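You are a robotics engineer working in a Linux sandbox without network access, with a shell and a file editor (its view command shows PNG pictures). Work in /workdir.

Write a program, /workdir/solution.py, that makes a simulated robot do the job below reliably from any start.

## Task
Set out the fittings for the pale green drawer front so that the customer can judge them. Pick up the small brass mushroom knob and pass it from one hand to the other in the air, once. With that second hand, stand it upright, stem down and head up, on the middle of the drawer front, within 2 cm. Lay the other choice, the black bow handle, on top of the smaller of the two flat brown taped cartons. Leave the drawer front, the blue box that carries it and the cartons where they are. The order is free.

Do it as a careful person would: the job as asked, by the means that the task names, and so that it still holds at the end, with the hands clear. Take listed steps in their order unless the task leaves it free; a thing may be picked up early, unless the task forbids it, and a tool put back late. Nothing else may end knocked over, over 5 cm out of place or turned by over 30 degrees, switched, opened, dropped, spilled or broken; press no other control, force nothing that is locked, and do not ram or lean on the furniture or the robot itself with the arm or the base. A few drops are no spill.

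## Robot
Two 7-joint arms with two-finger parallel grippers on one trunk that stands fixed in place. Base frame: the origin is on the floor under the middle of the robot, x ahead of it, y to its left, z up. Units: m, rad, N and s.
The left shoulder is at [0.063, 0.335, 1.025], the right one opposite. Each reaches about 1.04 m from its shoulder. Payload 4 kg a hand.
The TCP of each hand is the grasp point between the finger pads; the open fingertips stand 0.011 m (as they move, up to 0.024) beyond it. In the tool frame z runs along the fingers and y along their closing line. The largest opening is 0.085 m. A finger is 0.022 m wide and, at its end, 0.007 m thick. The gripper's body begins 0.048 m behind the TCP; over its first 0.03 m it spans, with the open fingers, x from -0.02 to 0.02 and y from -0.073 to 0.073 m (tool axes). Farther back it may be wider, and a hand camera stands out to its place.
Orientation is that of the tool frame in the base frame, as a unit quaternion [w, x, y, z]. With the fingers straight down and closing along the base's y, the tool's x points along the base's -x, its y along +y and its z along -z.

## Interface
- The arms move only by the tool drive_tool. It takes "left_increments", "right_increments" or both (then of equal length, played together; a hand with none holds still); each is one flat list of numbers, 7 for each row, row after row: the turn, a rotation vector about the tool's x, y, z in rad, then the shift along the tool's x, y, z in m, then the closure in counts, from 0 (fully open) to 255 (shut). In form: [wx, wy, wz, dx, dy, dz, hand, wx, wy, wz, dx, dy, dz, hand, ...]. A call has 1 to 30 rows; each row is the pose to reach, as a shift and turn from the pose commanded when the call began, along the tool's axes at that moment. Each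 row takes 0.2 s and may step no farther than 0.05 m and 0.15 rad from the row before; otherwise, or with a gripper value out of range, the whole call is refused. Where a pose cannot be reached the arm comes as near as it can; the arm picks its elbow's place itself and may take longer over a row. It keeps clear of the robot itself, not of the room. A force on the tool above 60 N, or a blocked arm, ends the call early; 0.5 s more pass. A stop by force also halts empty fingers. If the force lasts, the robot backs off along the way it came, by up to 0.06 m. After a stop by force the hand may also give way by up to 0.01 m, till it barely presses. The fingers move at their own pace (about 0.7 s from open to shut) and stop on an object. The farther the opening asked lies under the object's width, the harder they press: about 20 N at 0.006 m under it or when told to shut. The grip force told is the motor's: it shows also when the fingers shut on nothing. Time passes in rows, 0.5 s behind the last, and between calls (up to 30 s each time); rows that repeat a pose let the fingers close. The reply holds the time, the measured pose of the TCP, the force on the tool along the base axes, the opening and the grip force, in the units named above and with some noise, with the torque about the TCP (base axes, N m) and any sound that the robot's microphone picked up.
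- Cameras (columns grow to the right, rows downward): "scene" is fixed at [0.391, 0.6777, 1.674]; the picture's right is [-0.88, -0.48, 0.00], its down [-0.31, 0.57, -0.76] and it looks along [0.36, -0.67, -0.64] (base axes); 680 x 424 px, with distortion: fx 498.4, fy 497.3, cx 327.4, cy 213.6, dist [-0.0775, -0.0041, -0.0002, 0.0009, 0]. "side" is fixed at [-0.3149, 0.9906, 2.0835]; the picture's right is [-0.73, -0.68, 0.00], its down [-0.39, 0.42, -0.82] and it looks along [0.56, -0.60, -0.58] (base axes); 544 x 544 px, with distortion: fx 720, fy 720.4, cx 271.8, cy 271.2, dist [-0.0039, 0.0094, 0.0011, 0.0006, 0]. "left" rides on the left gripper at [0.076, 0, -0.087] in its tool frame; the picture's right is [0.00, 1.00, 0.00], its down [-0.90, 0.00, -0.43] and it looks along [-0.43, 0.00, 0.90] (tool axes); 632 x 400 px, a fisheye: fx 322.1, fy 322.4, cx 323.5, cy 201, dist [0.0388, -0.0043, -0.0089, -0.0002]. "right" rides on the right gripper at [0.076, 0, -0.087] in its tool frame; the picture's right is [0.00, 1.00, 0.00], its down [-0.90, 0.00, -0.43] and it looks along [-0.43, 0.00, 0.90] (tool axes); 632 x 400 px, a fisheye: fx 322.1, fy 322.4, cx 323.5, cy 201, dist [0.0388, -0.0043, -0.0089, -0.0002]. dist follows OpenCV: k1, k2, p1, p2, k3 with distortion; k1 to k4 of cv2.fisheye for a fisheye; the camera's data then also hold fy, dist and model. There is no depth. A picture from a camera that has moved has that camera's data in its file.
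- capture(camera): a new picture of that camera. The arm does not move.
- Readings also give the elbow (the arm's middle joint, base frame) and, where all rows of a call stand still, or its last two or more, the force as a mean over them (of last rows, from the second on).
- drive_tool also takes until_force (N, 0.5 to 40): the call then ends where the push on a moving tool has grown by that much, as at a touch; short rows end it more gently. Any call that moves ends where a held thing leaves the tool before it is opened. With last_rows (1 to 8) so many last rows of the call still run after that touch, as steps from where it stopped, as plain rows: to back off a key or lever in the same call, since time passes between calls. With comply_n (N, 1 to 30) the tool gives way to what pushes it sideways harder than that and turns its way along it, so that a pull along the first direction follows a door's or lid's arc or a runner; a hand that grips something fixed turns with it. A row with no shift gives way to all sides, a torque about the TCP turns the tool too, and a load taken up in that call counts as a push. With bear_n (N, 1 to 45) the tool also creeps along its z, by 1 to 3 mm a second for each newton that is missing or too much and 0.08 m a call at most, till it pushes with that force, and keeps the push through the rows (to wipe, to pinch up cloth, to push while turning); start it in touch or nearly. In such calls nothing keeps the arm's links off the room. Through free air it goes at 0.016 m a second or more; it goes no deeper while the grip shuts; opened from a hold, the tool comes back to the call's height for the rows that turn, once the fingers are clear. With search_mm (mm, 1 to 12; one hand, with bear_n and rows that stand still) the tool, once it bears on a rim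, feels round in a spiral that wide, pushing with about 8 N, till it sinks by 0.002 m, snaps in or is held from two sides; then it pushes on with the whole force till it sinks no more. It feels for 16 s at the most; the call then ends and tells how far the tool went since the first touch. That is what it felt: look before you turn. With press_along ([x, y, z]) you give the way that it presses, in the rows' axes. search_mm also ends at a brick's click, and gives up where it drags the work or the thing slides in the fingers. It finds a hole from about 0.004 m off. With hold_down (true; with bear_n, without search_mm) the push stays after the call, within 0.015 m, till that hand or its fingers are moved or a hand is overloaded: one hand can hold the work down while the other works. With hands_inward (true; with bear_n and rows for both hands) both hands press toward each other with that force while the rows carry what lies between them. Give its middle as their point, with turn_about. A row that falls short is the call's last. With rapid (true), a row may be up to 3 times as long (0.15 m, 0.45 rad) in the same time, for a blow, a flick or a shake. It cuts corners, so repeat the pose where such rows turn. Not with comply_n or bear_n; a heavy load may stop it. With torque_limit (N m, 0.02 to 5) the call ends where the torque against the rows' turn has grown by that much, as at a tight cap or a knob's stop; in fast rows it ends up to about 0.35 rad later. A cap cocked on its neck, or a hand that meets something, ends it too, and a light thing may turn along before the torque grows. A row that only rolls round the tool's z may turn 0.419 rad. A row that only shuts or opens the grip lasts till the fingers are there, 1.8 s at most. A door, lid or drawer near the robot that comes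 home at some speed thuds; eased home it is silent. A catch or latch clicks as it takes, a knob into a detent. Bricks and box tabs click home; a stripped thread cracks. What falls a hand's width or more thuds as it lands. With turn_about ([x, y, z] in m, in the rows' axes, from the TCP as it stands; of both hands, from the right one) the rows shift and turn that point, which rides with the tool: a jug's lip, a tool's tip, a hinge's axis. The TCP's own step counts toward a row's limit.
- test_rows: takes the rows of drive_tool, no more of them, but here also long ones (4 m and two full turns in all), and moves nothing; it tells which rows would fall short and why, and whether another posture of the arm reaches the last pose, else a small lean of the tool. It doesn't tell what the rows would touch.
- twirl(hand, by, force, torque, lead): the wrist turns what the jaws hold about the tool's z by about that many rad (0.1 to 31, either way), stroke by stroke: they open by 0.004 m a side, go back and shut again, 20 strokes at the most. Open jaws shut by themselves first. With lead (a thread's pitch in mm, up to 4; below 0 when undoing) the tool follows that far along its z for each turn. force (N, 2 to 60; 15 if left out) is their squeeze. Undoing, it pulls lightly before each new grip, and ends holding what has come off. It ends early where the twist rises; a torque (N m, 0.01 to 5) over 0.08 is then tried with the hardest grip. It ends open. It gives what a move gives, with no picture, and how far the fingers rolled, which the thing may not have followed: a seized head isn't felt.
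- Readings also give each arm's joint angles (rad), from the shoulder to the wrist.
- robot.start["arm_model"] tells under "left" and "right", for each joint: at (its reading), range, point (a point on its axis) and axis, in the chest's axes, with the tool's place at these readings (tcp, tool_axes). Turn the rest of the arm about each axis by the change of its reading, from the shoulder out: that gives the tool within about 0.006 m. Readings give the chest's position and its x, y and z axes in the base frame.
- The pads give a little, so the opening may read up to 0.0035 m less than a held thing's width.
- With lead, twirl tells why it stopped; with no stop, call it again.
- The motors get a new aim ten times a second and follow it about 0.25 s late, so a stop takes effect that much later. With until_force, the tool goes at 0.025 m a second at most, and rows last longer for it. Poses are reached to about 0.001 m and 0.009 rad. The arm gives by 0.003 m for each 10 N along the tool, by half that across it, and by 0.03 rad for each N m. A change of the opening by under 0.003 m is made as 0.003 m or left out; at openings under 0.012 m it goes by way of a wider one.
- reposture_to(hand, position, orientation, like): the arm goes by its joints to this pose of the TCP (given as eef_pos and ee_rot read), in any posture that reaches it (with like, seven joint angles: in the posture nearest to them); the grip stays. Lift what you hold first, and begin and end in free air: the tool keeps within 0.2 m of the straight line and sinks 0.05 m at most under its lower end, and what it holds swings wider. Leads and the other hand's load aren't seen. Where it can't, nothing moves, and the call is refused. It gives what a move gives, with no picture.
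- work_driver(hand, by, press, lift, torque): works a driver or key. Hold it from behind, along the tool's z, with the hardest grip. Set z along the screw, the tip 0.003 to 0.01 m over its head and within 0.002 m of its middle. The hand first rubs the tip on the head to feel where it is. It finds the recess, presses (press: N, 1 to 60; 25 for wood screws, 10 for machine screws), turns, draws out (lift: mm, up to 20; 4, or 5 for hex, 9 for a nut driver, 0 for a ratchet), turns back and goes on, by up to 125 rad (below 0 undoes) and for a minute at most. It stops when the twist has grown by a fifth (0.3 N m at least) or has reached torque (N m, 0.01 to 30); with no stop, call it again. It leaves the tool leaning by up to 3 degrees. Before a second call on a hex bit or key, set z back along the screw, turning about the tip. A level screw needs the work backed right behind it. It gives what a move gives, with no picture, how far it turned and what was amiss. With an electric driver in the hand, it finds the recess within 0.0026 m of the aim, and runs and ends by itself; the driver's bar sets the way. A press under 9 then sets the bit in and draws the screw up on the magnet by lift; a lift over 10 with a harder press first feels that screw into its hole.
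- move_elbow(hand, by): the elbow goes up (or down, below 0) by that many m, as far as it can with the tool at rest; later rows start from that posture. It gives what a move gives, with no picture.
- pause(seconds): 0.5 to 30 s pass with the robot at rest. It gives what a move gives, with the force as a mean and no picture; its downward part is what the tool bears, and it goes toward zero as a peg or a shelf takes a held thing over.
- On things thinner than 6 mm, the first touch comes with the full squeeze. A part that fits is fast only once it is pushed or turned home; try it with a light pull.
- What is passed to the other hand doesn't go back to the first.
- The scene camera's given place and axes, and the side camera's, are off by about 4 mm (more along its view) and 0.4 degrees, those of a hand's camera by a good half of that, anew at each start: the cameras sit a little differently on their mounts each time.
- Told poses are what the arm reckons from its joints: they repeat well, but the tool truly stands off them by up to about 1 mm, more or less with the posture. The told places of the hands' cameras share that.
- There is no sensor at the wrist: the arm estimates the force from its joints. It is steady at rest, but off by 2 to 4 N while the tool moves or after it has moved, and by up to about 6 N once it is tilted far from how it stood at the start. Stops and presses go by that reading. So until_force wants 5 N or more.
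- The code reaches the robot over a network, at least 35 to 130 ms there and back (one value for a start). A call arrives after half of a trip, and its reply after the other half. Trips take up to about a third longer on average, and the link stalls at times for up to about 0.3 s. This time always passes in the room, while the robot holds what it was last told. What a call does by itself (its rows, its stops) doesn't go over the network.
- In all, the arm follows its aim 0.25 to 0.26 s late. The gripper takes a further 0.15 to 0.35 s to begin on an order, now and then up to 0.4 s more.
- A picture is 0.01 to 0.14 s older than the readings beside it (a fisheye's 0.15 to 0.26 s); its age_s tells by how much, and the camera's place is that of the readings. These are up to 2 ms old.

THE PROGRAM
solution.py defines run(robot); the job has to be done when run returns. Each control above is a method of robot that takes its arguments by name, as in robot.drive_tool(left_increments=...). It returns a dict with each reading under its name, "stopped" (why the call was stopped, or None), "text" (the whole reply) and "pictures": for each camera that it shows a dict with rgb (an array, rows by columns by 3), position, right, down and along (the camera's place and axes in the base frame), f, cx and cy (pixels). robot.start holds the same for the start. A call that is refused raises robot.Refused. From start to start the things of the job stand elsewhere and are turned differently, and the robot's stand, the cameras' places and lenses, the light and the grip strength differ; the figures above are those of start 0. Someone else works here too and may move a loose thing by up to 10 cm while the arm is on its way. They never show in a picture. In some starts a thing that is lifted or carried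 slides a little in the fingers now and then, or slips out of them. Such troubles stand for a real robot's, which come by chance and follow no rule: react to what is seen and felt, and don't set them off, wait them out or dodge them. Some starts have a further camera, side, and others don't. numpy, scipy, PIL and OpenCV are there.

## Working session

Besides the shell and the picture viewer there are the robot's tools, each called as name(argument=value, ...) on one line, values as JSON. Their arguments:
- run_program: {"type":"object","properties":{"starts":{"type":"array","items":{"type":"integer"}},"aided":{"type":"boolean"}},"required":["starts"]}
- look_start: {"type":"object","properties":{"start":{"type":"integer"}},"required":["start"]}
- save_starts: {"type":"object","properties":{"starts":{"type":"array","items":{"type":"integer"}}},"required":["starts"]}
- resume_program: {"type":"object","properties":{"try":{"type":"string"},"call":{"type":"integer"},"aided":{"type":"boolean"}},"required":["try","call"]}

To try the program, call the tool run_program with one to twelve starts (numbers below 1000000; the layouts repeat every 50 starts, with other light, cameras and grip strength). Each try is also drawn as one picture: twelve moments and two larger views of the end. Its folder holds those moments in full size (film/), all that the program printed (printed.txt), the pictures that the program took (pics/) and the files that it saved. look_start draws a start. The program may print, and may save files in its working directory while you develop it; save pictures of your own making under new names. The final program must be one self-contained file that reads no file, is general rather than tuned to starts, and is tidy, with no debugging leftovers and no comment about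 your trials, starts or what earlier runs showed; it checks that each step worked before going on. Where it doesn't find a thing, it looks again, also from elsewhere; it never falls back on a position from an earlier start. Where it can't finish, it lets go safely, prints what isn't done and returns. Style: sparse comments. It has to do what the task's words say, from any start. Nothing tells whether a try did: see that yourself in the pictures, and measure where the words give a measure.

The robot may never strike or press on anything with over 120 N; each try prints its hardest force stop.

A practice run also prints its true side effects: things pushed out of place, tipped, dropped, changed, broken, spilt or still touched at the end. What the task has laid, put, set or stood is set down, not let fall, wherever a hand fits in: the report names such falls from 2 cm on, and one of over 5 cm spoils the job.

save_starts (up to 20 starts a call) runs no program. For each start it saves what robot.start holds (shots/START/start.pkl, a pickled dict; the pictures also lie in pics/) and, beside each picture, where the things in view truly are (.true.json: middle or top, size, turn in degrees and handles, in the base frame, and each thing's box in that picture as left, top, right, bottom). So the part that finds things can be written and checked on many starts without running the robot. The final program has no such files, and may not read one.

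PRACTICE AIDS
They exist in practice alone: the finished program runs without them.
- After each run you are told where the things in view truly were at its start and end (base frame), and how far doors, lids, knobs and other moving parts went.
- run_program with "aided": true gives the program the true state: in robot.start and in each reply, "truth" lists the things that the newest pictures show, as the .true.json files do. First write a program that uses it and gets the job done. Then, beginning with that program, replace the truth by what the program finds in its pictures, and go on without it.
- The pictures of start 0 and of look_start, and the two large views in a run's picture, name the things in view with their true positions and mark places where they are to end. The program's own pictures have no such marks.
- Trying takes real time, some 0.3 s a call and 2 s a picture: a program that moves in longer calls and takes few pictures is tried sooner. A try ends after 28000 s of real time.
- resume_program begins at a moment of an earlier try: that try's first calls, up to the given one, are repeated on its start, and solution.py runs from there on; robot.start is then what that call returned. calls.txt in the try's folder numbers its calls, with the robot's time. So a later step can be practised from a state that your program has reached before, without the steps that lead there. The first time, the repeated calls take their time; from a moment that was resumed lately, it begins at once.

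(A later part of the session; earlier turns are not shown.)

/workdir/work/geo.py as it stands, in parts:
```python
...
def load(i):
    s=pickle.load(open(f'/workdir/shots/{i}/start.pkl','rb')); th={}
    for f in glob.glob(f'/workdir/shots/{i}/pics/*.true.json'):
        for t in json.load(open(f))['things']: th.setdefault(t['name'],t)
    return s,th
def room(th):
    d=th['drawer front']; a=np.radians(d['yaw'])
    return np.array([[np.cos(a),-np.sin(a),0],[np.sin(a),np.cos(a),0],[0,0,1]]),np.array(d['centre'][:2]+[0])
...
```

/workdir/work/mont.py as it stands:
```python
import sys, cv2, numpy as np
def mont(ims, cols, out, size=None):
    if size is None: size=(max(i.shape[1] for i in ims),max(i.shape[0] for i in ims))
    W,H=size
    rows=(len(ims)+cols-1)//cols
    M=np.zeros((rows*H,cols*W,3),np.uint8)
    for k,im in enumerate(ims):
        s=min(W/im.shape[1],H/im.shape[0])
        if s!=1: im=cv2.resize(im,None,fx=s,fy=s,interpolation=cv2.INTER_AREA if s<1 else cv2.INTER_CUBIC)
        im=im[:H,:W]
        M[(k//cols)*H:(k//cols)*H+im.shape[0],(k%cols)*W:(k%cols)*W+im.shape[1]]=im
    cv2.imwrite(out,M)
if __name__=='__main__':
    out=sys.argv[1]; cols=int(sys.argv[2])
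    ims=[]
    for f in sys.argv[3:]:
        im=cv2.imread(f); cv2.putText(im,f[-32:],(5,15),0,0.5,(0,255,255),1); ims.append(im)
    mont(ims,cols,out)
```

View /workdir/work/m1.png

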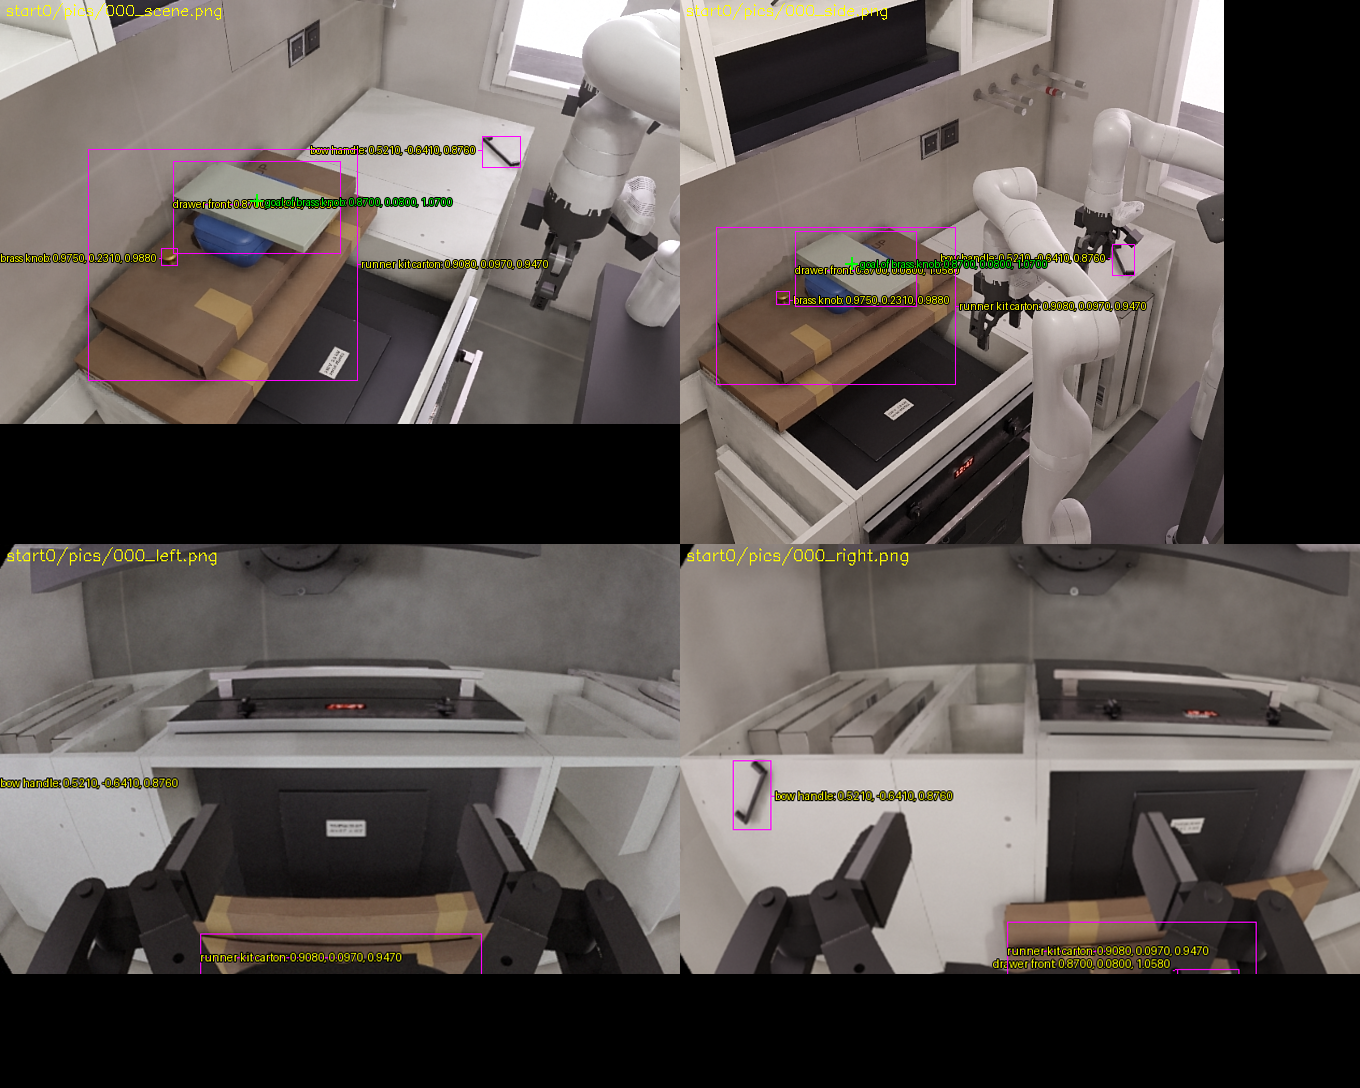

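```bash
cd /workdir && cat > work/table.py <<'E'
import sys; sys.path.insert(0,'/workdir/work')
from geo import *
np.set_printoptions(linewidth=200,suppress=True,precision=3)
for i in range(50):
    s,th=load(i); R,o=room(th); D=th['drawer front']
    k=th.get('brass knob'); h=th.get('bow handle'); c=th.get('runner kit carton')
    f=lambda t:(R.T@(np.array(t['centre'])-o))[:2] if t else None
    print(i,np.array(D['centre'][:2]),D['yaw'],'K',f(k),'H',f(h),h and h['yaw']-D['yaw'],'C',f(c),list(s['pictures']), np.array(s['pictures']['scene']['position']).round(2), s['pictures']['scene']['rgb'].shape[:2], int(s['pictures']['scene']['f']))
E
python3 work/table.py
```

```text
0 [0.87 0.08] 0.0 K [0.105 0.151] H [-0.349 -0.721] 137.0 C [0.038 0.017] ['scene', 'right', 'left', 'side'] [0.39 0.68 1.67] (424, 680) 498
1 [0.77 0.28] 0.0 K [0.038 0.189] H [-0.021 -0.788] -175.0 C [0.038 0.017] ['scene', 'right', 'left', 'side'] [-0.03  0.61  1.83] (424, 680) 549
2 [0.82 0.13] 0.0 K [0.064 0.216] H [-0.323 -0.361] -50.0 C [0.038 0.017] ['scene', 'right', 'left', 'side'] [ 0.16 -0.58  1.63] (424, 680) 413
3 [0.82 0.13] 0.0 K [0.072 0.15 ] H [-0.055 -0.612] 148.0 C [0.038 0.017] ['scene', 'right', 'left', 'side'] [0.41 0.78 1.63] (424, 680) 486
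4 [0.87 0.18] 0.0 K [0.032 0.186] H [-0.224 -0.851] 147.0 C [0.038 0.017] ['scene', 'right', 'left', 'side'] [0.18 0.46 2.06] (424, 680) 549
5 [0.87 0.08] 0.0 K [-0.075  0.166] H [-0.072 -0.662] -62.0 C [0.038 0.017] ['scene', 'right', 'left', 'side'] [ 0.14 -0.69  1.78] (424, 680) 498
6 [0.82 0.03] 0.0 K [0.138 0.122] H [-0.244 -0.757] 30.0 C [0.038 0.017] ['scene', 'right', 'left', 'side'] [0.43 0.82 1.76] (424, 680) 412
7 [0.82 0.18] 0.0 K [-0.057  0.242] H [-0.181 -0.539] -175.0 C [0.038 0.017] ['scene', 'right', 'left', 'side'] [0.22 0.77 1.83] (424, 680) 549
8 [0.82 0.13] 0.0 K [-0.017  0.138] H [-0.252 -0.764] 147.0 C [0.038 0.017] ['scene', 'right', 'left', 'side'] [0.23 0.91 2.19] (424, 680) 549
9 [0.82 0.13] 0.0 K [0.035 0.21 ] H [-0.074 -0.637] 51.0 C [0.038 0.017] ['scene', 'right', 'left', 'side'] [0.19 0.62 1.92] (424, 680) 549
10 [0.82 0.08] 0.0 K [-0.055  0.169] H [-0.133 -0.569] -136.0 C [0.038 0.017] ['scene', 'right', 'left', 'side'] [ 0.24 -0.48  1.88] (424, 680) 406
11 [0.82 0.23] 0.0 K [0.126 0.224] H [-0.174 -0.735] 151.0 C [0.038 0.017] ['scene', 'right', 'left', 'side'] [0.57 0.89 1.62] (424, 680) 427
12 [0.77 0.28] 0.0 K [0.105 0.229] H [ 0.047 -0.633] 95.0 C [0.038 0.017] ['scene', 'right', 'left', 'side'] [0.07 0.52 1.93] (424, 680) 549
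13 [0.82 0.08] 0.0 K [-0.036  0.205] H [-0.144 -0.627] 72.0 C [0.038 0.017] ['scene', 'right', 'left', 'side'] [0.4  0.86 1.76] (424, 680) 421
14 [0.82 0.18] 0.0 K [0.111 0.154] H [-0.275 -0.537] -15.0 C [0.038 0.017] ['scene', 'right', 'left', 'side'] [0.54 0.9  1.64] (424, 680) 493
15 [0.77 0.08] 0.0 K [0.026 0.253] H [-0.077 -0.722] 6.0 C [0.038 0.017] ['scene', 'right', 'left', 'side'] [0.2  0.97 2.09] (424, 680) 496
16 [0.77 0.28] 0.0 K [0.086 0.208] H [-0.259 -0.86 ] 165.0 C [0.038 0.017] ['scene', 'right', 'left', 'side'] [0.39 0.83 1.87] (424, 680) 415
17 [0.82 0.03] 0.0 K [0.148 0.213] H [-0.16  -0.593] -3.0 C [0.038 0.017] ['scene', 'right', 'left', 'side'] [ 0.2  -0.53  1.84] (424, 680) 376
18 [0.87 0.08] 0.0 K [-0.031  0.16 ] H [-0.254 -0.689] 112.0 C [0.038 0.017] ['scene', 'right', 'left', 'side'] [ 0.21 -0.57  2.04] (424, 680) 398
19 [0.82 0.08] 0.0 K [0.027 0.145] H [-0.334 -0.677] -43.0 C [0.038 0.017] ['scene', 'right', 'left', 'side'] [ 0.1  -0.6   1.94] (424, 680) 364
20 [0.82 0.18] 0.0 K [0.11  0.177] H [-0.331 -0.782] 68.0 C [0.038 0.017] ['scene', 'right', 'left', 'side'] [-0.15  1.24  2.28] (424, 680) 549
21 [0.77 0.08] 0.0 K [0.137 0.29 ] H [-0.172 -0.656] -105.0 C [0.038 0.017] ['scene', 'right', 'left', 'side'] [-0.08 -0.72  1.68] (424, 680) 444
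22 [0.82 0.18] 0.0 K [-0.015  0.16 ] H [ 0.094 -0.546] -156.0 C [0.038 0.017] ['scene', 'right', 'left', 'side'] [0.05 0.95 1.97] (424, 680) 549
23 [0.82 0.33] 0.0 K [-0.044  0.18 ] H [-0.045 -0.796] -128.0 C [0.038 0.017] ['scene', 'right', 'left', 'side'] [0.01 0.51 1.93] (424, 680) 549
24 [0.82 0.03] 0.0 K [0.15  0.083] H [-0.162 -0.654] 99.0 C [0.038 0.017] ['scene', 'right', 'left', 'side'] [0.39 0.56 1.73] (424, 680) 464
25 [0.82 0.13] 0.0 K [0.132 0.122] H [-0.006 -0.472] 171.0 C [0.038 0.017] ['scene', 'right', 'left', 'side'] [0.24 0.47 1.84] (424, 680) 549
26 [0.82 0.03] 0.0 K [0.092 0.275] H [-0.326 -0.353] 68.0 C [0.038 0.017] ['scene', 'right', 'left', 'side'] [0.4  0.58 1.78] (424, 680) 549
27 [0.77 0.08] 0.0 K [0.141 0.23 ] H [-0.191 -0.525] 159.0 C [0.038 0.017] ['scene', 'right', 'left', 'side'] [ 0.23 -0.64  1.72] (424, 680) 377
28 [0.82 0.13] 0.0 K [0.027 0.276] H [-0.204 -0.732] 68.0 C [0.038 0.017] ['scene', 'right', 'left', 'side'] [ 0.04 -0.77  1.79] (424, 680) 436
29 [ 0.672 -0.488] -45.0 K [0.139 0.272] H [-0.195 -0.735] 24.0 C [0.038 0.017] ['scene', 'right', 'left', 'side'] [0.86 0.23 1.69] (424, 680) 503
30 [0.82 0.13] 0.0 K [0.088 0.138] H [-0.233 -0.831] 130.0 C [0.038 0.017] ['scene', 'right', 'left', 'side'] [0.29 0.68 1.68] (424, 680) 484
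31 [0.77 0.08] 0.0 K [0.075 0.26 ] H [-0.054 -0.602] -106.0 C [0.038 0.017] ['scene', 'right', 'left', 'side'] [0.12 0.52 1.94] (424, 680) 549
32 [0.82 0.18] 0.0 K [0.137 0.121] H [-0.307 -0.672] -138.0 C [0.038 0.017] ['scene', 'right', 'left', 'side'] [0.34 0.94 1.65] (424, 680) 549
33 [0.82 0.18] 0.0 K [0.063 0.203] H [-0.252 -0.49 ] -55.0 C [0.038 0.017] ['scene', 'right', 'left', 'side'] [-0.07  0.56  2.09] (424, 680) 549
34 [0.87 0.13] 0.0 K [-0.063  0.234] H [-0.126 -0.508] 103.0 C [0.038 0.017] ['scene', 'right', 'left', 'side'] [ 0.45 -0.79  1.74] (424, 680) 427
35 [0.82 0.13] 0.0 K [-0.051  0.191] H [-0.335 -0.559] 137.0 C [0.038 0.017] ['scene', 'right', 'left', 'side'] [0.5  0.77 1.71] (424, 680) 458
36 [0.82 0.13] 0.0 K [0.106 0.232] H [-0.126 -0.564] 160.0 C [0.038 0.017] ['scene', 'right', 'left', 'side'] [0.18 1.16 1.9 ] (424, 680) 549
37 [0.82 0.18] 0.0 K [0.1   0.163] H [-0.035 -0.524] 3.0 C [0.038 0.017] ['scene', 'right', 'left', 'side'] [0.3  0.62 1.79] (424, 680) 502
38 [0.87 0.08] 0.0 K [-0.036  0.155] H [-0.326 -0.671] 7.0 C [0.038 0.017] ['scene', 'right', 'left', 'side'] [0.05 1.39 2.18] (424, 680) 549
39 [0.82 0.23] 0.0 K [0.146 0.135] H [-0.246 -0.586] 84.0 C [0.038 0.017] ['scene', 'right', 'left', 'side'] [0.37 0.71 1.8 ] (424, 680) 494
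40 [0.82 0.13] 0.0 K [0.141 0.148] H [-0.282 -0.795] -124.0 C [0.038 0.017] ['scene', 'right', 'left', 'side'] [-0.21  0.77  1.79] (424, 680) 549
41 [0.82 0.08] 0.0 K [-0.058  0.197] H [-0.038 -0.595] 154.0 C [0.038 0.017] ['scene', 'right', 'left', 'side'] [ 0.21 -0.49  1.99] (424, 680) 493
42 [0.82 0.18] 0.0 K [-0.074  0.143] H [-0.357 -0.519] 46.0 C [0.038 0.017] ['scene', 'right', 'left', 'side'] [ 0.23 -0.5   1.88] (424, 680) 361
43 [0.82 0.13] 0.0 K [0.076 0.282] H [-0.136 -0.557] 58.0 C [0.038 0.017] ['scene', 'right', 'left', 'side'] [0.28 1.08 1.74] (424, 680) 549
44 [0.82 0.13] 0.0 K [0.139 0.285] H [-0.228 -0.515] -75.0 C [0.038 0.017] ['scene', 'right', 'left', 'side'] [ 0.2  -0.58  1.86] (424, 680) 382
45 [0.82 0.13] 0.0 K [0.061 0.154] H [-0.305 -0.594] 162.0 C [0.038 0.017] ['scene', 'right', 'left', 'side'] [0.27 0.56 1.84] (424, 680) 513
46 [0.87 0.13] 0.0 K [0.064 0.242] H [-0.224 -0.542] 4.0 C [0.038 0.017] ['scene', 'right', 'left', 'side'] [ 0.28 -0.54  1.9 ] (424, 680) 376
47 [0.82 0.18] 0.0 K [0.072 0.16 ] H [-0.334 -0.652] 85.0 C [0.038 0.017] ['scene', 'right', 'left', 'side'] [0.11 1.46 2.16] (424, 680) 549
48 [0.77 0.28] 0.0 K [0.032 0.154] H [ 0.082 -0.674] -51.0 C [0.038 0.017] ['scene', 'right', 'left', 'side'] [-0.    0.52  1.91] (424, 680) 549
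49 [0.82 0.18] 0.0 K [-0.041  0.258] H [-0.194 -0.602] 31.0 C [0.038 0.017] ['scene', 'right', 'left', 'side'] [0.46 0.99 1.66] (424, 680) 531
```

```bash
cd /workdir && cat runs/008_start3/printed.txt | cut -c1-260 | tail -70; python3 work/mont.py work/m1.png 3 runs/008_start3/pics/0{09,15,20,22,28}_left.png runs/008_start3/pics/0{35,37,41}_right.png runs/007_start12/pics/0{06,08,11,13}_left.png
```

```text
ik [ 0.1   0.47 -0.2   1.04 -0.29  1.04  0.61] 0.0
left t 37.0 err [ 0.0006 -0.0001  0.0002] 0.0033 None [0.093, 0.475, -0.201, 1.042, -0.29, 1.035, 0.614] [-0.8, 0.3, -0.9] 0.0 20.8
   knob [0.811, 0.316, 0.988] 0 in left [-0.1852 -0.2454  0.0987]
right t 38.2 err [0. 0. 0.] 0.0 None [0.546, 0.056, -0.005, 1.344, 0.0, 1.742, 2.59] [0.5, 0.6, -0.5] 0.0504 0.0
ik [ 0.41  0.18 -0.09  2.03  0.28 -0.47  0.5 ] 0.0
right t 45.3 err [-0.0003 -0.0003 -0.0001] 0.0031 None [0.358, 0.178, -0.15, 2.033, 0.257, -0.459, 0.531] [-2.9, -0.4, 0.6] 0.0504 0.0
   knob [0.811, 0.316, 0.988] 0 in left [-0.1859 -0.2451  0.0985]
right t 46.7 err [-0.0003  0.0009  0.    ] 0.0044 None [0.454, 0.339, -0.077, 1.861, 0.211, -0.45, 0.567] [-2.1, 0.1, 0.9] 0.0504 0.0
   knob [0.811, 0.316, 0.988] 0 in left [-0.1858 -0.245   0.0985]
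right t 49.6 err [ 0.0004 -0.0007  0.0002] 0.0069 None [0.457, 0.45, -0.084, 1.717, 0.227, -0.417, 0.56] [-3.3, 0.5, 1.3] 0.0504 0.0
clock: 49.6
left_eef_pos: [0.6928, 0.0875, 1.1833]
left_ee_rot: [0.132, 0.867, -0.36, 0.317]
left_ft_force: [-1.5, 1.2, 0.0]
left_mean force: [-1.54, 1.16, -0.05]
left_wrist_torque: [-0.2, -0.11, 0.0]
left_gripper_width: 0.0
left_finger_force: 21.4
left_joint angles: [0.093, 0.475, -0.201, 1.042, -0.29, 1.033, 0.614]
left_elbow: [0.2509, 0.318, 1.4]
right_eef_pos: [0.689, 0.0694, 1.1715]
right_ee_rot: [0.026, 0.601, 0.479, 0.639]
right_ft_force: [-3.3, 0.5, 1.3]
right_mean force: [-3.15, 0.39, 1.18]
right_wrist_torque: [-0.18, -0.08, -0.33]
right_gripper_width: 0.0504
right_finger_force: 0.0
right_joint angles: [0.457, 0.45, -0.084, 1.717, 0.227, -0.417, 0.56]
right_elbow: [0.226, -0.254, 1.404]
right joints allow a turn about the tool's z of: [6.283, -5.411]
chest position: [-0.0001, 0.0001, 1.0247]
chest axes: [[1.0, 0.0, 0.0], [0.0, 1.0, 0.0], [0.0, 0.0, 1.0]]
   knob [0.811, 0.316, 0.988] 0 in right [-0.0199 -0.185   0.2734]
right t 55.3 err [-0.0001  0.      0.    ] 0.0 None [0.457, 0.45, -0.086, 1.717, 0.227, -0.417, 0.56] [-3.3, 0.6, 1.2] 0.022 28.7
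clock: 55.3
left_eef_pos: [0.6928, 0.0875, 1.1833]
left_ee_rot: [0.132, 0.867, -0.36, 0.317]
left_ft_force: [-1.3, 1.0, 0.2]
left_mean force: [-1.32, 1.12, 0.15]
left_wrist_torque: [-0.17, -0.18, 0.05]
left_gripper_width: 0.0
left_finger_force: 21.5
left_joint angles: [0.093, 0.475, -0.201, 1.042, -0.29, 1.033, 0.614]
left_elbow: [0.2509, 0.318, 1.4]
right_eef_pos: [0.6889, 0.0694, 1.1715]
right_ee_rot: [0.026, 0.601, 0.479, 0.639]
right_ft_force: [-3.3, 0.6, 1.2]
right_mean force: [-3.31, 0.44, 1.17]
right_wrist_torque: [-0.21, -0.04, -0.3]
right_gripper_width: 0.022
right_finger_force: 28.7
right_joint angles: [0.457, 0.45, -0.086, 1.717, 0.227, -0.417, 0.56]
right_elbow: [0.226, -0.254, 1.404]
right joints allow a turn about the tool's z of: [6.283, -5.411]
chest position: [-0.0001, 0.0001, 1.0247]
chest axes: [[1.0, 0.0, 0.0], [0.0, 1.0, 0.0], [0.0, 0.0, 1.0]]
   knob [0.811, 0.316, 0.988] 0 in right [-0.0199 -0.1849  0.2735]
left t 56.8 err [-0.0019 -0.0031 -0.0018] 0.004 None [0.094, 0.473, -0.204, 1.051, -0.293, 1.028, 0.614] [-1.7, -2.3, -1.5] 0.0421 0.2
   knob [0.811, 0.316, 0.988] 0 in right [-0.0258 -0.1842  0.2728]
left t 59.2 err [ 0.001  -0.0136 -0.0175] 0.0502 None [0.045, 0.438, -0.22, 1.0, -0.325, 1.164, 0.637] [8.8, -19.9, -21.1] 0.0374 0.0
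   knob [0.811, 0.316, 0.988] 0 in right [-0.0765 -0.1804  0.271 ]
left t 61.2 err [-0.0069  0.0132  0.02  ] 0.0566 None [-0.162, 0.283, -0.185, 0.89, -0.389, 1.412, 0.709] [-0.7, 1.5, 0.1] 0.04 0.0
right t 63.6 err [ 0.0002 -0.0003  0.0001] 0.0075 None [-0.075, 1.236, -1.503, 0.88, 0.757, 0.469, 0.525] [-1.9, 0.3, 1.7] 0.0 21.2
   knob [0.811, 0.316, 0.988] 0 in right [-0.1128 -0.1014  0.2063]
right t 65.4 err [-0.0003  0.0002  0.    ] 0.004 None [-0.101, 1.302, -1.473, 0.967, 0.768, 0.37, 0.543] [-2.7, -0.1, 1.6] 0.0 20.2
right t 66.5 err [-0.0001  0.0004 -0.0004] 0.005 None [-0.106, 1.319, -1.466, 0.983, 0.77, 0.349, 0.548] [-2.4, -0.2, 1.8] 0.0 21.0
   knob [0.811, 0.316, 0.988] 0 in right [-0.0524 -0.0996  0.1899]
right t 68.2 err [-0.0001 -0.0001  0.0008] 0.0085 None [-0.106, 1.312, -1.454, 0.991, 0.771, 0.333, 0.536] [-1.0, 0.1, 1.9] 0.0497 0.0
right t 70.4 err [ 0.0006 -0.0002 -0.0005] 0.0025 None [-0.307, 1.236, -1.47, 1.229, 0.738, 0.298, 0.497] [-2.2, 0.2, 2.0] 0.0497 0.1
   knob [0.811, 0.316, 0.988] 0 in right [-0.0561 -0.1008  0.2707]
```

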